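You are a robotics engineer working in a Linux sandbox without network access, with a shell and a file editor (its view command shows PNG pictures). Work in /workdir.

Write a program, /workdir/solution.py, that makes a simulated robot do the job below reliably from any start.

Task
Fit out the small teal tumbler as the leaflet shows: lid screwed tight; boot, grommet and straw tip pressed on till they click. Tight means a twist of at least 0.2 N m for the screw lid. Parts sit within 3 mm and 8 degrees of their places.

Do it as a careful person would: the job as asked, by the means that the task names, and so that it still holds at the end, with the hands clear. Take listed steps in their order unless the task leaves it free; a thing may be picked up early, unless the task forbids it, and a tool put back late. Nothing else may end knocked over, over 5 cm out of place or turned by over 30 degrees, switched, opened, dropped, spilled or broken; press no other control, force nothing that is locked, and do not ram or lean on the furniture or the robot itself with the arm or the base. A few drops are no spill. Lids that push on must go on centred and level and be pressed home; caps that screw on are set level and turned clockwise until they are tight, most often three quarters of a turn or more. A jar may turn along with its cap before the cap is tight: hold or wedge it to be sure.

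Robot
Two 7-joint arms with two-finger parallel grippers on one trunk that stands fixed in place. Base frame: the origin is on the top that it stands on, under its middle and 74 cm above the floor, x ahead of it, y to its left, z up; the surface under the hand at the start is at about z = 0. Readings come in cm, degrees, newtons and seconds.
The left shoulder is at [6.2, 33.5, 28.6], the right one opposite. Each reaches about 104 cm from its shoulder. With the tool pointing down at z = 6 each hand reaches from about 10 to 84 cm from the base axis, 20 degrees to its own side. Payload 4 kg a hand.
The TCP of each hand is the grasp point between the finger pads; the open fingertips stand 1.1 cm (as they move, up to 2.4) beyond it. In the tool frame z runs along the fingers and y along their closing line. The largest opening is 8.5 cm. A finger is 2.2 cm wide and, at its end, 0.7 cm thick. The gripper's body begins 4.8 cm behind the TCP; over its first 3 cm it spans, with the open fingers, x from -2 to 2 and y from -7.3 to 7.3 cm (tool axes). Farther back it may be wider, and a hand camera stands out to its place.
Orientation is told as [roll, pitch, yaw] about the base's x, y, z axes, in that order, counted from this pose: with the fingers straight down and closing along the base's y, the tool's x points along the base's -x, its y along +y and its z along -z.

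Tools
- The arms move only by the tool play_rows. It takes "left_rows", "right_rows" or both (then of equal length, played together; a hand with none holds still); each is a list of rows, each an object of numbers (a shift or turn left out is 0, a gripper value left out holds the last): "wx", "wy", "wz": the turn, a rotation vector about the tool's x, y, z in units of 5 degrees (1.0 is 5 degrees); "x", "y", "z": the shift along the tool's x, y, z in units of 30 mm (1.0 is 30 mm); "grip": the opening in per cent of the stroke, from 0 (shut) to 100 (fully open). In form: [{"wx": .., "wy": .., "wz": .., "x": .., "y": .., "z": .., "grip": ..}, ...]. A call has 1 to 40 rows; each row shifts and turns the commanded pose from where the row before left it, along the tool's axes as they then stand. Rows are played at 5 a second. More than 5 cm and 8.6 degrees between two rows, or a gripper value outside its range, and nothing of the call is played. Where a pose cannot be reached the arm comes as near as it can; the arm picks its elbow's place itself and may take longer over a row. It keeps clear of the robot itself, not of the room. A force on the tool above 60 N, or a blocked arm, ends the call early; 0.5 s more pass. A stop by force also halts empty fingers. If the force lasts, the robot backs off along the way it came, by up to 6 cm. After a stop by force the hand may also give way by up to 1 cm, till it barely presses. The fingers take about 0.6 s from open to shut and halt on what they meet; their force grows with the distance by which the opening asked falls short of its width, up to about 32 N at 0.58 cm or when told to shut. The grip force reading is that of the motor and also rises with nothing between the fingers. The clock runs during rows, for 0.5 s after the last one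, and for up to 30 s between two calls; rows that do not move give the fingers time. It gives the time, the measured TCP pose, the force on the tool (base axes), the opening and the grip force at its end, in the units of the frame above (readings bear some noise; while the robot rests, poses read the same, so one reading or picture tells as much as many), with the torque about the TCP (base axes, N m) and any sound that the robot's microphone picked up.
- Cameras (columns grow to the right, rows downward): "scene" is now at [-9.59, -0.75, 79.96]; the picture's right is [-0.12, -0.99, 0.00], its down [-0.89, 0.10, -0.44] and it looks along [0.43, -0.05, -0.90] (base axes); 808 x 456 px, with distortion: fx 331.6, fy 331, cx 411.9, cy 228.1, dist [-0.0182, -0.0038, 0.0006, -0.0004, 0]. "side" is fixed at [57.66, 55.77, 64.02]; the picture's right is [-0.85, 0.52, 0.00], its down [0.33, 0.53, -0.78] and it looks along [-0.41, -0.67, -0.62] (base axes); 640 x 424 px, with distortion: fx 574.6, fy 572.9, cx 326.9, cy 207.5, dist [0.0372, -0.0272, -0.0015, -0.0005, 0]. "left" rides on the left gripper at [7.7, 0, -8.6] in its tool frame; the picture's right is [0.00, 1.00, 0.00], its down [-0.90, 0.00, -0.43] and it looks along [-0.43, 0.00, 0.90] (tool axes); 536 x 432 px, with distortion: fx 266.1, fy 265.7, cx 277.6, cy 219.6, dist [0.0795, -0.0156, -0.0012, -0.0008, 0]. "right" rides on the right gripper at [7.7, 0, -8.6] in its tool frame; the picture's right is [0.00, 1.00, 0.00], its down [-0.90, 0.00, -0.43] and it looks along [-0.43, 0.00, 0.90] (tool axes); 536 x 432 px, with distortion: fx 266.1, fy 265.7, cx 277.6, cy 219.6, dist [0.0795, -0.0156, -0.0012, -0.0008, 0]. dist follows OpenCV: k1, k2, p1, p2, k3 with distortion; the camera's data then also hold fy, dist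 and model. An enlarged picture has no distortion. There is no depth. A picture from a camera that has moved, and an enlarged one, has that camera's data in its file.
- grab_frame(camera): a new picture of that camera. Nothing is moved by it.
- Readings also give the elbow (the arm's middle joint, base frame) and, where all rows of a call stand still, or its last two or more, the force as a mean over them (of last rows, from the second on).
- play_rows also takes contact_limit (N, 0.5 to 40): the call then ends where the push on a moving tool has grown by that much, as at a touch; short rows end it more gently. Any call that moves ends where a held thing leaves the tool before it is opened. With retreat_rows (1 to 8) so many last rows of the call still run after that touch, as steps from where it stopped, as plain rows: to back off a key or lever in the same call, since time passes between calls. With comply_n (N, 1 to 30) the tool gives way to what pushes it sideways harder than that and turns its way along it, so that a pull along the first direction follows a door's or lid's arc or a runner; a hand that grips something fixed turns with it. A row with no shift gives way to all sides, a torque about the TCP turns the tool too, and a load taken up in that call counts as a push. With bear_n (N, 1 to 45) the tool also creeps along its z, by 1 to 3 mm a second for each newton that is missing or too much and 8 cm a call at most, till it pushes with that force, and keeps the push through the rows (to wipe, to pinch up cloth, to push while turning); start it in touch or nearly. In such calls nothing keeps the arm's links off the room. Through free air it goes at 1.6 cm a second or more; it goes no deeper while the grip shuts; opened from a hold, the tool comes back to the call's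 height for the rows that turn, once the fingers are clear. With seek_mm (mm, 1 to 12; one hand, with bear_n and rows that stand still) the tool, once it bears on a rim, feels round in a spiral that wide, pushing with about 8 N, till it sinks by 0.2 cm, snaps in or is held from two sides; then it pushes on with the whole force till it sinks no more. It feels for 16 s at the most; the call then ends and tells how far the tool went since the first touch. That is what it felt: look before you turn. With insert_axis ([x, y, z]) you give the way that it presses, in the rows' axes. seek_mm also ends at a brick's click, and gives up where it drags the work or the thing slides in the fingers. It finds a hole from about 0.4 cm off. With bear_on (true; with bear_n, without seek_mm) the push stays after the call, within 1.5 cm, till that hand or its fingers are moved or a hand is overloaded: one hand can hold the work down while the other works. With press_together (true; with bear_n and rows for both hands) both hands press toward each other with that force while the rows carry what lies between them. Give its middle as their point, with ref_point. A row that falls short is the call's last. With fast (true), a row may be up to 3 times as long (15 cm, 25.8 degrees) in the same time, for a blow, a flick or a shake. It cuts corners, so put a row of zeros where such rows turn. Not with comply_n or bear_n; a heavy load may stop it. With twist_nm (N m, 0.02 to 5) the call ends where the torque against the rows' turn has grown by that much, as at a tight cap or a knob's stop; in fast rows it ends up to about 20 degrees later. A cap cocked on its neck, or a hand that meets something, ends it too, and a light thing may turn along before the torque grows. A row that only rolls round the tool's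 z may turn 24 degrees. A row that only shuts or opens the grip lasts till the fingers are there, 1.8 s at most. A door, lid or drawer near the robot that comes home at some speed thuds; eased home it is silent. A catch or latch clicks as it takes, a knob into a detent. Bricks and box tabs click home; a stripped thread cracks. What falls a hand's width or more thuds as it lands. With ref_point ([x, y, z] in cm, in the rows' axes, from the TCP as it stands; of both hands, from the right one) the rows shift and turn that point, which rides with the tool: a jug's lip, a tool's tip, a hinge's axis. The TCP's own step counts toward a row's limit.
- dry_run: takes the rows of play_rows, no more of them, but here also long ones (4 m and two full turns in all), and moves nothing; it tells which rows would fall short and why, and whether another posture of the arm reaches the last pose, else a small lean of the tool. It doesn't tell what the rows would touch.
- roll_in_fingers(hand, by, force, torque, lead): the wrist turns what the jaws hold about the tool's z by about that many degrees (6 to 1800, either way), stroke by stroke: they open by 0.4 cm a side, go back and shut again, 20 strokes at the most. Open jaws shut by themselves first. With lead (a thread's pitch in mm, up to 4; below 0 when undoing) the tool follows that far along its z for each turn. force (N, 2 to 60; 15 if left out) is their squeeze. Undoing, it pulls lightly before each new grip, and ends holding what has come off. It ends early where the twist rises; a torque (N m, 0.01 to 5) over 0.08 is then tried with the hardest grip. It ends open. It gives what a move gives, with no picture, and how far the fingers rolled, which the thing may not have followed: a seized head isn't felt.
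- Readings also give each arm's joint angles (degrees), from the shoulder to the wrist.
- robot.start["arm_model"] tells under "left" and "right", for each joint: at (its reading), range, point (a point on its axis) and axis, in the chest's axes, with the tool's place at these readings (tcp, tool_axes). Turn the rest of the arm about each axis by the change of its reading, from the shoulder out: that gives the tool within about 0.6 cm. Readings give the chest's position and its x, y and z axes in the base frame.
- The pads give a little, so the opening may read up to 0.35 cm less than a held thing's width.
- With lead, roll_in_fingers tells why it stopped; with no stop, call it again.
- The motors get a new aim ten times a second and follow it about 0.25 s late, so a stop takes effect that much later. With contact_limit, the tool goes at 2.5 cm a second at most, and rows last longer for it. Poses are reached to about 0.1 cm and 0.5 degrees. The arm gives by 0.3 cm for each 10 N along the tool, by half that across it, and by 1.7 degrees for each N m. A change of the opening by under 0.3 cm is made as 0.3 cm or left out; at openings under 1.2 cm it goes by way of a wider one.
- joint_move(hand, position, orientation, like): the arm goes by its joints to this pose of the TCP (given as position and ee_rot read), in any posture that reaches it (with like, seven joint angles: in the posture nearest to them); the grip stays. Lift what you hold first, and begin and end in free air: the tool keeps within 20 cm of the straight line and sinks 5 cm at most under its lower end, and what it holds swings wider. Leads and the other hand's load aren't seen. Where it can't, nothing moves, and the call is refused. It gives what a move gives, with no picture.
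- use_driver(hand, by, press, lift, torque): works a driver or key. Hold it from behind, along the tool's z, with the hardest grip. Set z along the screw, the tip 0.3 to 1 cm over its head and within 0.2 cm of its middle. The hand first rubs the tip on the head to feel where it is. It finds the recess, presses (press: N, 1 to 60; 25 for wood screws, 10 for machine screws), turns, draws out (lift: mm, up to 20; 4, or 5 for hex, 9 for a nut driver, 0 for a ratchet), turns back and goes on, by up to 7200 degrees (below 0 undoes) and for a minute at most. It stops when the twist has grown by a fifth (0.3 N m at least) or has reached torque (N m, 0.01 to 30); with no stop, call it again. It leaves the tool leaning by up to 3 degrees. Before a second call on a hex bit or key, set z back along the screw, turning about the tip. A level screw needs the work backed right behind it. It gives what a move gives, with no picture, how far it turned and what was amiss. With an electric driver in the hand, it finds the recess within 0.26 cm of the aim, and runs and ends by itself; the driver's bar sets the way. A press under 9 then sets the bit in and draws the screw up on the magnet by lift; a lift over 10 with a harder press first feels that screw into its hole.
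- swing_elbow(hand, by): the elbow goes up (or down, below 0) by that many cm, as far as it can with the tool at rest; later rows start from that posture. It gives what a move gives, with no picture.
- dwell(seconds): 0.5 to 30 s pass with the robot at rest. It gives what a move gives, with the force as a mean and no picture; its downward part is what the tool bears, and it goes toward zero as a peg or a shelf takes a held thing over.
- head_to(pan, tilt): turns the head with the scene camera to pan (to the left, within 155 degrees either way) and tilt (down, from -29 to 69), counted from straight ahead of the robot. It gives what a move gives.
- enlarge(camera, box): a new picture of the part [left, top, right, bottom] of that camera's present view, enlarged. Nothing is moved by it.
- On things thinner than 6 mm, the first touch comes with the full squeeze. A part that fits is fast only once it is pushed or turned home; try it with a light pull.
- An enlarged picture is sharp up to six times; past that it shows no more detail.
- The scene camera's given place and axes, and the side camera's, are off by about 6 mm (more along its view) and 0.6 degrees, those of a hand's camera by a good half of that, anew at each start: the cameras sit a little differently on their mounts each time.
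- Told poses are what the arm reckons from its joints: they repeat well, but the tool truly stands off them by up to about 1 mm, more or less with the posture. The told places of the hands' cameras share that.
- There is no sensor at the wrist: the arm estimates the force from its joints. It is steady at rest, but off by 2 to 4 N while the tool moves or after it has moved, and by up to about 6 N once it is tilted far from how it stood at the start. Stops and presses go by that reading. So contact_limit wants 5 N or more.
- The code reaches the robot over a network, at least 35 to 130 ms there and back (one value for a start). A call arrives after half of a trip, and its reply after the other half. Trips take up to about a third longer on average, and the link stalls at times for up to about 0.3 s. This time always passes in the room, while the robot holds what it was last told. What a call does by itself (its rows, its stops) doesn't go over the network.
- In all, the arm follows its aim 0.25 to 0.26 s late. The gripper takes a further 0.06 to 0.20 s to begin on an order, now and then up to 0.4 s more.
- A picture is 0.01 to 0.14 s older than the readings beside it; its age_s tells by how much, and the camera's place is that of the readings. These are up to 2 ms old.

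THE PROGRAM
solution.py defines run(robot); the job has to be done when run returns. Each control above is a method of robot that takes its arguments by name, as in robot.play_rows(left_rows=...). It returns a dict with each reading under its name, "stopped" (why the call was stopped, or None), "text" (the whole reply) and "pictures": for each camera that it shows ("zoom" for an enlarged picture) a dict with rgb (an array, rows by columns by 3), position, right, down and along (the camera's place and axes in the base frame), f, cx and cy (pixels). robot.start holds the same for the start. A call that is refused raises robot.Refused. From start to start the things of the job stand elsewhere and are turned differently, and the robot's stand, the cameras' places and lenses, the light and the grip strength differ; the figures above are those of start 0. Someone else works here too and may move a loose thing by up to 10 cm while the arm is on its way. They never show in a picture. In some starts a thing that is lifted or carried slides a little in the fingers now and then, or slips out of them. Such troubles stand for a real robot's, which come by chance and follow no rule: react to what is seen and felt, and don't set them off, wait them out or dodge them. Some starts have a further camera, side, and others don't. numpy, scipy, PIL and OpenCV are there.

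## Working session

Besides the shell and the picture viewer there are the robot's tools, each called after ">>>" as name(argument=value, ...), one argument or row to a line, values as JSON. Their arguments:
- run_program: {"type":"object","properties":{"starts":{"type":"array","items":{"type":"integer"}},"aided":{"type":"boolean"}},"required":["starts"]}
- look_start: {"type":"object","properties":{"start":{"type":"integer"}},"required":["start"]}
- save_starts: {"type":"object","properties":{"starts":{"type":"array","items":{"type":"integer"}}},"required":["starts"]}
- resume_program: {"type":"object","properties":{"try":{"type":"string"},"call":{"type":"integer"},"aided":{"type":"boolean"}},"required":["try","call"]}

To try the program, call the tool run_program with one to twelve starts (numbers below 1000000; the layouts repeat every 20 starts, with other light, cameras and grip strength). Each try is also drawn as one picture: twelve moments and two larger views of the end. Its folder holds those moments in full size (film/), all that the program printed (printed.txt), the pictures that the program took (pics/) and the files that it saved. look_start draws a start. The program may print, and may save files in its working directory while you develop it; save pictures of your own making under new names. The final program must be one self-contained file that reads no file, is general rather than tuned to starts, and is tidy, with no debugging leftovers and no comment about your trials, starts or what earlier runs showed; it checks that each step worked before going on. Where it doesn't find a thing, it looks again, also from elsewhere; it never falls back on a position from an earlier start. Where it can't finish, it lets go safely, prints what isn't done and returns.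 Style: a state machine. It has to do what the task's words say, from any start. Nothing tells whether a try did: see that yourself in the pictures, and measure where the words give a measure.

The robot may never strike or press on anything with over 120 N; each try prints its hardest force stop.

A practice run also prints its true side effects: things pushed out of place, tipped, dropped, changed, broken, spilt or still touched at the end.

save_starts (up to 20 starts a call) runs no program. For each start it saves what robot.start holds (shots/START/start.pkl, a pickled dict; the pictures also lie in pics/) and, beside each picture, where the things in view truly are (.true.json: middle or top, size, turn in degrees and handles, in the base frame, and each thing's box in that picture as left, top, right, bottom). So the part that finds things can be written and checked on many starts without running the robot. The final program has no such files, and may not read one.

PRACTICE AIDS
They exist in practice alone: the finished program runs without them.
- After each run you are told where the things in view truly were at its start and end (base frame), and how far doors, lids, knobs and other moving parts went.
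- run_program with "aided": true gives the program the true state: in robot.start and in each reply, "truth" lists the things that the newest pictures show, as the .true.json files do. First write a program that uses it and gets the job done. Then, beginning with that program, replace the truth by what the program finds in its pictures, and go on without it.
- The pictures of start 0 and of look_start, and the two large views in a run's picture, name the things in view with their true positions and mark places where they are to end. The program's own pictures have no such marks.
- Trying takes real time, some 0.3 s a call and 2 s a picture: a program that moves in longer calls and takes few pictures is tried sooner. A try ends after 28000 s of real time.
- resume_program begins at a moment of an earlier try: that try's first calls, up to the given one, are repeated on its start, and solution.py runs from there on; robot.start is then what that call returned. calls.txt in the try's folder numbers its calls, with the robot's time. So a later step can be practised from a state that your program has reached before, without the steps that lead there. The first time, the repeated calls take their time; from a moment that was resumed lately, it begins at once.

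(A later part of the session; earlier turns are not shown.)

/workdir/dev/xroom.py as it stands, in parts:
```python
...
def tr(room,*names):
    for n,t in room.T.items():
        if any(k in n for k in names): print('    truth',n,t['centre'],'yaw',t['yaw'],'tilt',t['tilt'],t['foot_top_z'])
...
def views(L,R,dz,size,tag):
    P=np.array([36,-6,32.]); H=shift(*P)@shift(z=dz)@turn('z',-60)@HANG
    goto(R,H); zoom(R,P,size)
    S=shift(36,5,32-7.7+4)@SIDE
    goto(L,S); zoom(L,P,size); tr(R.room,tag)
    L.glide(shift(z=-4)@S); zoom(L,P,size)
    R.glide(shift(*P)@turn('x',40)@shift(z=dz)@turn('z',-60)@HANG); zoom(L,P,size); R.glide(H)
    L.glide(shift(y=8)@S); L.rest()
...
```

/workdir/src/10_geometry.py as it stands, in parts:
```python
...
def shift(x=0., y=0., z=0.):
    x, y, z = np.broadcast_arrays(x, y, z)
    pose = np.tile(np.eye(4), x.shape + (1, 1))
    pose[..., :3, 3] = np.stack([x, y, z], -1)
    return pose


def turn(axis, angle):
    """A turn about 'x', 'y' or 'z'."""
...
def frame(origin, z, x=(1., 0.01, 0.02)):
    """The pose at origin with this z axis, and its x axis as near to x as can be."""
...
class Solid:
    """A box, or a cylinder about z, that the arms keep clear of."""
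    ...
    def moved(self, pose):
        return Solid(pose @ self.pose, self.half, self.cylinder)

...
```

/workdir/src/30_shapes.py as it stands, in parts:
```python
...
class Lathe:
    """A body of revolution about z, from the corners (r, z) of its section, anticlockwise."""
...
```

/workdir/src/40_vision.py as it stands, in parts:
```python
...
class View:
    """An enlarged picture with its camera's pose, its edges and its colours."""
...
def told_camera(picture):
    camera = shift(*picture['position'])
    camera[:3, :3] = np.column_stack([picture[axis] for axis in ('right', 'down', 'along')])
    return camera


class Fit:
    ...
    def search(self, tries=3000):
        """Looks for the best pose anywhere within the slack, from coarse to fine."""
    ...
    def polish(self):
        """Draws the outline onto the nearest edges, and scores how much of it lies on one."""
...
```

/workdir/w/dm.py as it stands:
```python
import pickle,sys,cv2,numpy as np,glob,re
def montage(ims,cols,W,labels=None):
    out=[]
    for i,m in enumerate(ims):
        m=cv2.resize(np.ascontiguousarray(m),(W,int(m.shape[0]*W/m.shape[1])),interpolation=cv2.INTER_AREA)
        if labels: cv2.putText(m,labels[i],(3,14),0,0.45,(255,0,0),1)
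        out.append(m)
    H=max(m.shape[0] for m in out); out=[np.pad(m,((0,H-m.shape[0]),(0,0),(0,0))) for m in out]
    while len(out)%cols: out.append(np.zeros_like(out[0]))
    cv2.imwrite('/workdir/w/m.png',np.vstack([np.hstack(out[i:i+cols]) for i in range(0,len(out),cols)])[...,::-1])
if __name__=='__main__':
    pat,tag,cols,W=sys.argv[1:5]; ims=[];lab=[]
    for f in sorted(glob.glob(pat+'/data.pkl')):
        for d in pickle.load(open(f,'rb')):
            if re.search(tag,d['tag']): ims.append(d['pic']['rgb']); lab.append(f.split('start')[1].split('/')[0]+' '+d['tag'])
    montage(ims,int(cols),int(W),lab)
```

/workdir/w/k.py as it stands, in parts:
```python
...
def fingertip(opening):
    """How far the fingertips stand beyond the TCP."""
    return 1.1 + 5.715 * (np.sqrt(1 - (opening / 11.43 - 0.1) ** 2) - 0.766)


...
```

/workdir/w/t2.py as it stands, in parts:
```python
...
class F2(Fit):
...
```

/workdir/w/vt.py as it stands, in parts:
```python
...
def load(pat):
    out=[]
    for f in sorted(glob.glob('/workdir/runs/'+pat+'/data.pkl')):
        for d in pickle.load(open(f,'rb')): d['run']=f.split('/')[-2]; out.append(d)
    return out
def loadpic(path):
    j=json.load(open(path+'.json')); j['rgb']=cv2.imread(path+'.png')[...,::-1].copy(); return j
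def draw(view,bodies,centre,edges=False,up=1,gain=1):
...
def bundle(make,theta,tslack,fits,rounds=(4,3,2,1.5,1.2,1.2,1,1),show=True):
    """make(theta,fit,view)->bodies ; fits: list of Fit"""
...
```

View /workdir/w/m1.png

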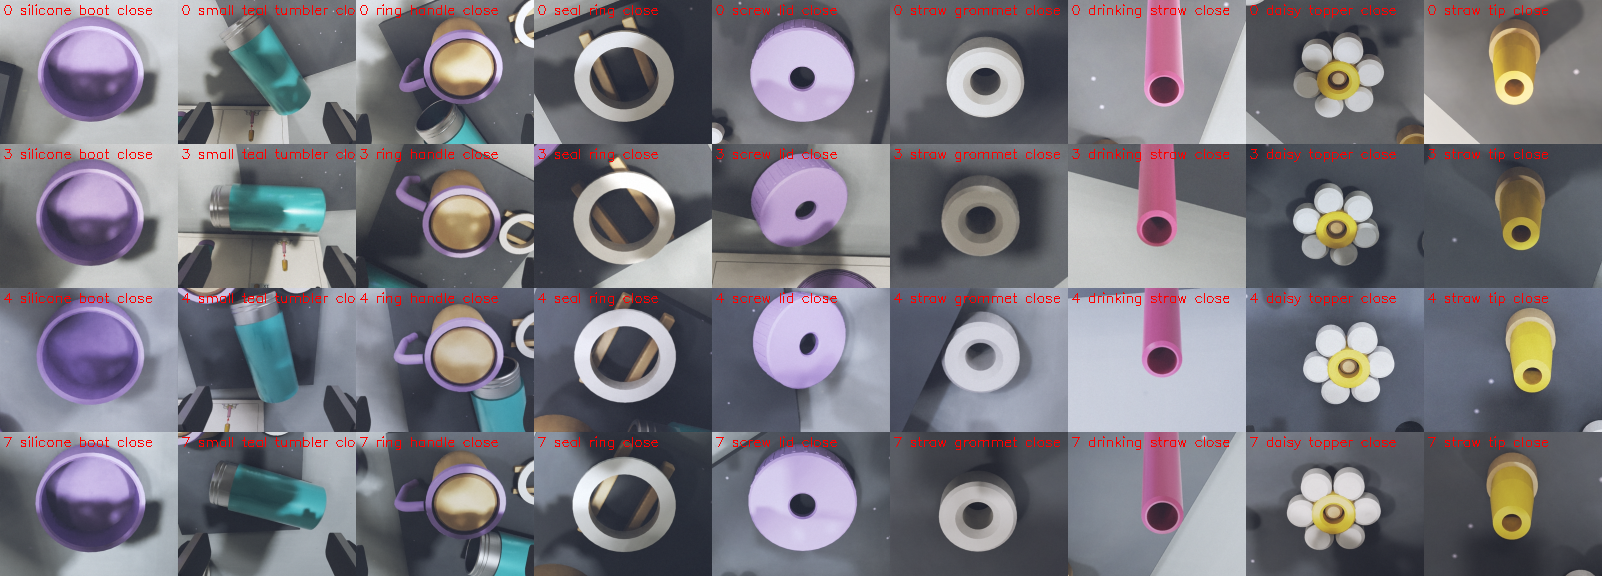

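```bash
cd /workdir/w; cat > cal.py <<'E'
from vt import *
import t2,os
t2.TH=[1.091,.158,.662,3.75,.474,.011,.011,.007]
CAL={}
if os.path.exists('cal.pkl'): CAL=pickle.load(open('cal.pkl','rb'))
else:
    D=[d for d in load('016*') if d['tag']=='fingers']
    for i in range(0,len(D),3):
        vs=[]
        for d in D[i:i+3]:
            v=View(d['pic'],inv(d['tool'])@told_camera(d['pic'])); v.w=d['opening']; vs.append(v)
        f=t2.F2(None,np.eye(4),vs,shift(7.7,0,-8.6),[.3,.3,.3,.5,.5,.5]); f.search().polish().polish()
        c=vs[0].camera; CAL[d['run'].split('start')[1],d['side']]=inv(c)@inv(f.pose)@c
    pickle.dump(CAL,open('cal.pkl','wb'))
def pad_boxes(tool,w):
    h,e=w/2,fingertip(w)
    return [Solid(tool@shift(0,s*(h+y),e-z),half) for s in(-1,1) for y,z,half in((.33,1.875,(1.1,.33,1.875)),(.95,2.8,(.8,.35,2.2)),(1.6,6.5,(1.9,1.5,2.7)))]
def dview(d):
    return View(d['pic'],told_camera(d['pic'])@CAL[d['run'].split('start')[1],d['side']],pad_boxes(d['tool'],d['opening']))
def oview(path,side,screens=()):
    p=loadpic('/workdir/runs/'+path+'_zoom'); return View(p,told_camera(p)@CAL['0',side],screens)
def tube(points,r,colour):
    P=np.array(points,float); return [Lathe([(0,0),(r,0),(r,np.linalg.norm(b-a)),(0,np.linalg.norm(b-a))],colour,frame(a,b-a)) for a,b in zip(P,P[1:])]
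M={}
M['boot']=(lambda R,H,c,ri,ci,fl:[Lathe([(0,0),(R,0),(R,H-c),(R-c,H),(ri+ci,H),(ri,H-ci),(ri,fl),(0,fl)])],[3.2,2.6,.06,2.87,.1,.4])
M['tumbler']=(lambda R,S,c,c2,rn,H,ri,ci:[Lathe([(0,0),(R-c,0),(R,c),(R,S-c2),(R-c2,S),(0,S)]),Lathe([(ri,S),(rn,S),(rn,H),(ri+ci,H),(ri,H-ci)])],[2.85,10.7,.15,.1,2.48,12.7,2.2,.1])
M['handle']=(lambda R,ri,H,ci,x,rt,z1,z2,x3,z3:[Lathe([(ri+ci,0),(R,0),(R,H),(ri,H),(ri,ci)])]+tube([(R,0,H/2),(x-.7,0,H/2),(x,0,z1),(x,0,z2),(x3,0,z3)],1*rt,None),[3.1,2.6,.6,.1,5.6,.4,-.7,-4.2,4.6,-5.8])
M['seal']=(lambda R,ri,H,t,rs,c:[Lathe([(ri,0),(rs-c,0),(rs,c),(rs,H-t),(R,H-t),(R,H),(ri,H)])],[2.55,1.75,.8,.25,2.15,.15])
M['lid']=(lambda R,H,c,rh,ch,t,ri:[Lathe([(ri,0),(R,0),(R,H-c),(R-c,H),(rh+ch,H),(rh,H-ch),(rh,H-t),(ri,H-t)])],[2.9,1.9,.1,.65,.1,.4,2.6])
M['grommet']=(lambda R,H,c,rs,S,cs,rh,ch:[Lathe([(rh,0),(rs-cs,0),(rs,cs),(rs,S),(R,S),(R,H-c),(R-c,H),(rh+ch,H),(rh,H-ch)])],[1.05,1.55,.1,.63,.6,.08,.43,.2])
M['straw']=(lambda R,ri,c,H:[Lathe([(ri,0),(R-c,0),(R,c),(R,H-c),(R-c,H),(ri,H)])],[.4,.3,.05,17.8])
M['daisy']=(lambda Rh,H,rh,ch,c,d,rp,hp,cp:[Lathe([(rh+ch,0),(Rh-c,0),(Rh,c),(Rh,H-c),(Rh-c,H),(rh+ch,H),(rh,H-ch),(rh,ch)])]+[Lathe([(0,H/2-hp),(rp-cp,H/2-hp),(rp,H/2-hp+cp),(rp,H/2+hp-cp),(rp-cp,H/2+hp),(0,H/2+hp)],None,turn('z',60*k)@shift(d)) for k in range(6)],[.9,1.1,.45,.18,.1,1.35,.57,.47,.12])
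M['tip']=(lambda R,S,Rt,H,rh,rb:[Lathe([(rb,0),(R,0),(R,S),(Rt,H),(rh,H),(rh,1),(rb,1)])],[.65,.9,.48,2.6,.25,.42])
NAME=dict(boot='silicone boot',tumbler='small teal tumbler',handle='ring handle',seal='seal ring',lid='screw lid',grommet='straw grommet',straw='drinking straw',daisy='daisy topper',tip='straw tip')
HGT=dict(boot=2.6,tumbler=12.7,handle=.6,seal=.8,lid=1.9,grommet=1.5,straw=17.8,daisy=1.1,tip=2.6)
def truepose(n,t):
    c=np.array(t['centre']); T=shift(*c)@turn('z',t['yaw'])
    if n=='handle': return T@shift(-1.45,0,2.7)
    if n=='tumbler': return T@turn('x',t['tilt'])@shift(z=-6.35)
    return T@shift(z=-HGT[n]/2)
E
cat > t3.py <<'E'
from cal import *
D=load('016*'); ims=[]
def side(n,run,ids,c,yaw,P,dz):
    out=[]
    for k,i in enumerate(ids):
        T=shift(*c)@turn('z',yaw)@shift(z=-HGT[n]/2)
        if k==2: T=shift(*P)@turn('x',40)@shift(*-np.array(P))@T
        out.append((oview(f'{run}_start0/pics/{i}','left'),T,[.25,.25,.25,2,2,3]))
    return out
EX=dict(grommet=lambda:side('grommet','013',(283,285,287),(36,-6,31.7),-65,(36,-6,32),0),daisy=lambda:side('daisy','015',(367,369,371),(36,-6,32.1),-60,(36,-6,32),0))
for n in sys.argv[1:]:
    make,th=M[n]; fits=[]; tr=[]
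    for d in D:
        if d['tag']==NAME[n]+' close' and d['truth'][NAME[n]]['tilt'] in (0,90):
            T=truepose(n,d['truth'][NAME[n]]); c=(T@[0,0,HGT[n]/2 if n!='straw' else 17.5,1])[:3]; v=dview(d)
            if n=='grommet': v.screens.append(Solid(shift(*c[:2],c[2]-5.2),(9,9,5)))
            fits.append(Fit(make(*th),T,[v],shift(*c),[.15,.15,.06,.3,.3,3])); tr.append(T)
    if n in EX:
        for v,T,sl in EX[n](): fits.append(Fit(make(*th),T,[v],shift(*T[:3,3]),sl))
    for f in fits: f.search().polish()
    th2=bundle(lambda t,f,v:make(*t),th,[.08 if not(n=='handle' and i>3) else .3 for i in range(len(th))],fits,rounds=(6,5,4,3,3,2,1.5,1.2,1.2,1))
    print(n,np.array([f.step[:3] for f in fits]).round(2).tolist())
    for f in fits[:2]+fits[len(tr):][1:]+([fits[2],fits[-1]] if n not in EX else []): ims.append(draw(f.views[0],[b.moved(f.pose) for b in make(*th2)],f.axes[:3,3],True,gain=1.1))
montage(ims,4,400)
E
python t3.py boot seal lid grommet
```

```text
theta [ 3.274  2.437 -0.01   2.95   0.123  0.25 ] 
   sd [0.009 0.028 0.005 0.008 0.005 0.04 ] rms 0.45 scores [0.86 0.83 0.89 0.86]
boot [[-0.07, 0.02, -0.01], [0.13, 0.02, 0.02], [-0.12, -0.0, -0.04], [-0.08, 0.03, 0.02]]
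theta [2.59  1.79  0.851 0.228 2.15  0.15 ] 
   sd [0.005 0.004 0.011 0.019 0.08  0.08 ] rms 0.38 scores [0.97 0.92 0.94 0.95]
seal [[-0.09, 0.15, 0.0], [0.02, -0.01, -0.01], [-0.12, 0.08, -0.03], [-0.1, 0.06, 0.01]]
theta [2.984 1.886 0.124 0.71  0.104 0.396 2.6  ] 
   sd [0.01  0.031 0.008 0.006 0.01  0.023 0.08 ] rms 0.47 scores [0.89 0.86]
lid [[0.0, 0.14, -0.0], [0.01, 0.15, -0.01]]Traceback (most recent call last):
  File "/workdir/w/t3.py", line 23, in <module>
    for f in fits[:2]+fits[len(tr):][1:]+([fits[2],fits[-1]] if n not in EX else []): ims.append(draw(f.views[0],[b.moved(f.pose) for b in make(*th2)],f.axes[:3,3],True,gain=1.1))
                                           ~~~~^^^
IndexError: list index out of range
```

View /workdir/w/m.png

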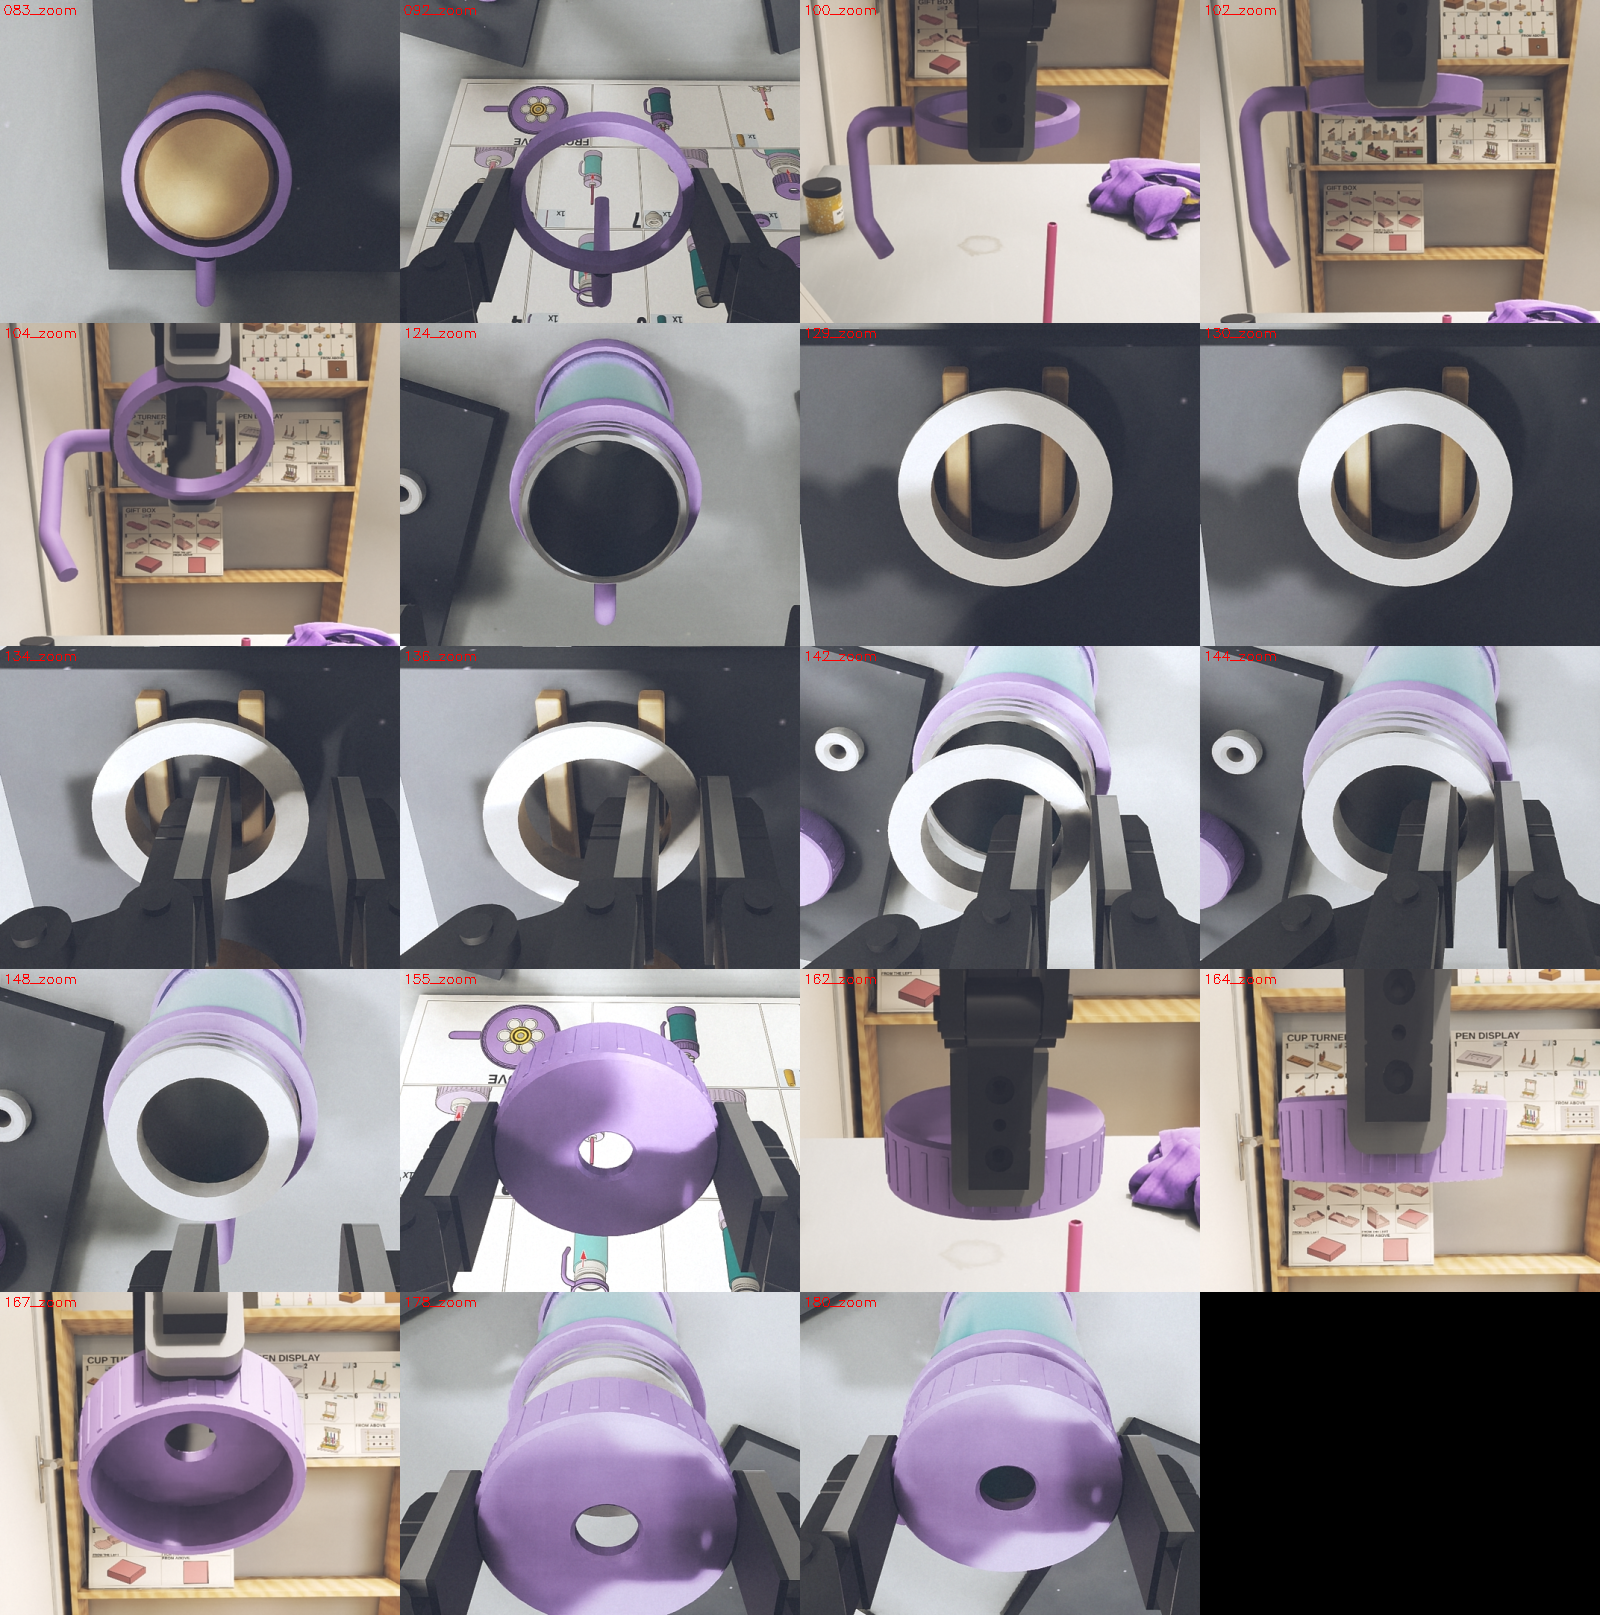

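```bash
cd /workdir; ls -la . src dev w runs | head -120; wc -l src/*
```

```text
.:
total 68
drwxr-xr-x  9 agent agent  4096 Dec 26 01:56 .
drwxr-xr-x 22 root  root   4096 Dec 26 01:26 ..
drwxr-xr-x  2 agent agent  4096 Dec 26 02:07 dev
-rw-r--r--  1 agent agent   581 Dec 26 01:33 mont.py
drwxr-xr-x  2 agent agent  4096 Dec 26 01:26 pics
drwxr-xr-x 20 agent agent  4096 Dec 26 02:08 runs
drwxr-xr-x 22 agent agent  4096 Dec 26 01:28 shots
-rwxr-xr-x  1 agent agent   124 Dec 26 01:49 show.sh
-rw-r--r--  1 agent agent 21092 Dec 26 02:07 solution.py
drwxr-xr-x  2 agent agent  4096 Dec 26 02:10 src
drwxr-xr-x  3 agent agent  4096 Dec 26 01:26 start0
drwxr-xr-x  2 agent agent  4096 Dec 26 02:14 w

dev:
total 76
drwxr-xr-x 2 agent agent 4096 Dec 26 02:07 .
drwxr-xr-x 9 agent agent 4096 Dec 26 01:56 ..
-rw-r--r-- 1 agent agent 2574 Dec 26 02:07 collect.py
-rw-r--r-- 1 agent agent  947 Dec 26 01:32 e1.py
-rw-r--r-- 1 agent agent 1099 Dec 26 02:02 e10.py
-rw-r--r-- 1 agent agent 1802 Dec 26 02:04 e11.py
-rw-r--r-- 1 agent agent 1038 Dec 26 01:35 e2.py
-rw-r--r-- 1 agent agent 1332 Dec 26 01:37 e3.py
-rw-r--r-- 1 agent agent 2380 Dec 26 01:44 e4.py
-rw-r--r-- 1 agent agent 1044 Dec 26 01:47 e5.py
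-rw-r--r-- 1 agent agent  327 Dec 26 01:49 e6.py
-rw-r--r-- 1 agent agent  436 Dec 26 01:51 e7.py
-rw-r--r-- 1 agent agent 1103 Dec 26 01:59 e8.py
-rw-r--r-- 1 agent agent  891 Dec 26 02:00 e9.py
-rw-r--r-- 1 agent agent  561 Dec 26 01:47 ecommon.py
-rw-r--r-- 1 agent agent 3128 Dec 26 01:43 kin.py
-rw-r--r-- 1 agent agent 4616 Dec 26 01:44 lib0.py
-rw-r--r-- 1 agent agent 2941 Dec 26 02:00 xroom.py

runs:
total 80
drwxr-xr-x 20 agent agent 4096 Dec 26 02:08 .
drwxr-xr-x  9 agent agent 4096 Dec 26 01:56 ..
drwxr-xr-x  4 agent agent 4096 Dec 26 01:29 002_start0
drwxr-xr-x  4 agent agent 4096 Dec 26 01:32 003_start0
drwxr-xr-x  4 agent agent 4096 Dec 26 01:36 004_start0
drwxr-xr-x  4 agent agent 4096 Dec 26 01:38 005_start0
drwxr-xr-x  4 agent agent 4096 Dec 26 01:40 006_start0
drwxr-xr-x  4 agent agent 4096 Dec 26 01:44 007_start0
drwxr-xr-x  4 agent agent 4096 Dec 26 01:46 008_start0
drwxr-xr-x  4 agent agent 4096 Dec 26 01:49 009_start0
drwxr-xr-x  4 agent agent 4096 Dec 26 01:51 010_start0
drwxr-xr-x  4 agent agent 4096 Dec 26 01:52 011_start0
drwxr-xr-x  4 agent agent 4096 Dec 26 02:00 012_start0
drwxr-xr-x  4 agent agent 4096 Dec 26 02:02 013_start0
drwxr-xr-x  4 agent agent 4096 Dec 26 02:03 014_start0
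drwxr-xr-x  4 agent agent 4096 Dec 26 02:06 015_start0
drwxr-xr-x  4 agent agent 4096 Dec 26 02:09 016_start0
drwxr-xr-x  4 agent agent 4096 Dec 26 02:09 016_start3
drwxr-xr-x  4 agent agent 4096 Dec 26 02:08 016_start4
drwxr-xr-x  4 agent agent 4096 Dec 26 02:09 016_start7

src:
total 52
drwxr-xr-x 2 agent agent 4096 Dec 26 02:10 .
drwxr-xr-x 9 agent agent 4096 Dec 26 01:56 ..
-rw-r--r-- 1 agent agent  210 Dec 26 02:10 00_head.py
-rw-r--r-- 1 agent agent 3302 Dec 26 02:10 10_geometry.py
-rw-r--r-- 1 agent agent 4980 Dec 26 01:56 20_kinematics.py
-rw-r--r-- 1 agent agent 5352 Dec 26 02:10 30_shapes.py
-rw-r--r-- 1 agent agent 8435 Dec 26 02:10 40_vision.py
-rw-r--r-- 1 agent agent 7490 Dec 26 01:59 50_arm.py

w:
total 14336
drwxr-xr-x 2 agent agent    4096 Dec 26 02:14 .
drwxr-xr-x 9 agent agent    4096 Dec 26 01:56 ..
-rw-r--r-- 1 agent agent 2177681 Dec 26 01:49 a.png
-rw-r--r-- 1 agent agent   22444 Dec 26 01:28 all.txt
-rw-r--r-- 1 agent agent 1578340 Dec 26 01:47 b.png
-rw-r--r-- 1 agent agent    1604 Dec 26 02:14 cal.pkl
-rw-r--r-- 1 agent agent    3267 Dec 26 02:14 cal.py
-rw-r--r-- 1 agent agent     924 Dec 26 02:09 dm.py
-rw-r--r-- 1 agent agent 4400452 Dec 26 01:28 grid.png
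-rw-r--r-- 1 agent agent    9922 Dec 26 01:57 k.py
-rw-r--r-- 1 agent agent    1372 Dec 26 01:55 lay.py
-rw-r--r-- 1 agent agent 1721919 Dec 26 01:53 leaf.png
-rw-r--r-- 1 agent agent 3416041 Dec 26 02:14 m.png
-rw-r--r-- 1 agent agent 1289479 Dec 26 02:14 m1.png
-rw-r--r-- 1 agent agent     290 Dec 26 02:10 t1.py
-rw-r--r-- 1 agent agent    1796 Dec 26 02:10 t2.py
-rw-r--r-- 1 agent agent    1491 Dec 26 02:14 t3.py
-rw-r--r-- 1 agent agent    1203 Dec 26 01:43 topview.py
-rw-r--r-- 1 agent agent     234 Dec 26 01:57 truthlib.py
-rw-r--r-- 1 agent agent    2939 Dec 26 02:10 vt.py
    9 src/00_head.py
   97 src/10_geometry.py
  107 src/20_kinematics.py
  107 src/30_shapes.py
  170 src/40_vision.py
  172 src/50_arm.py
  662 total
```

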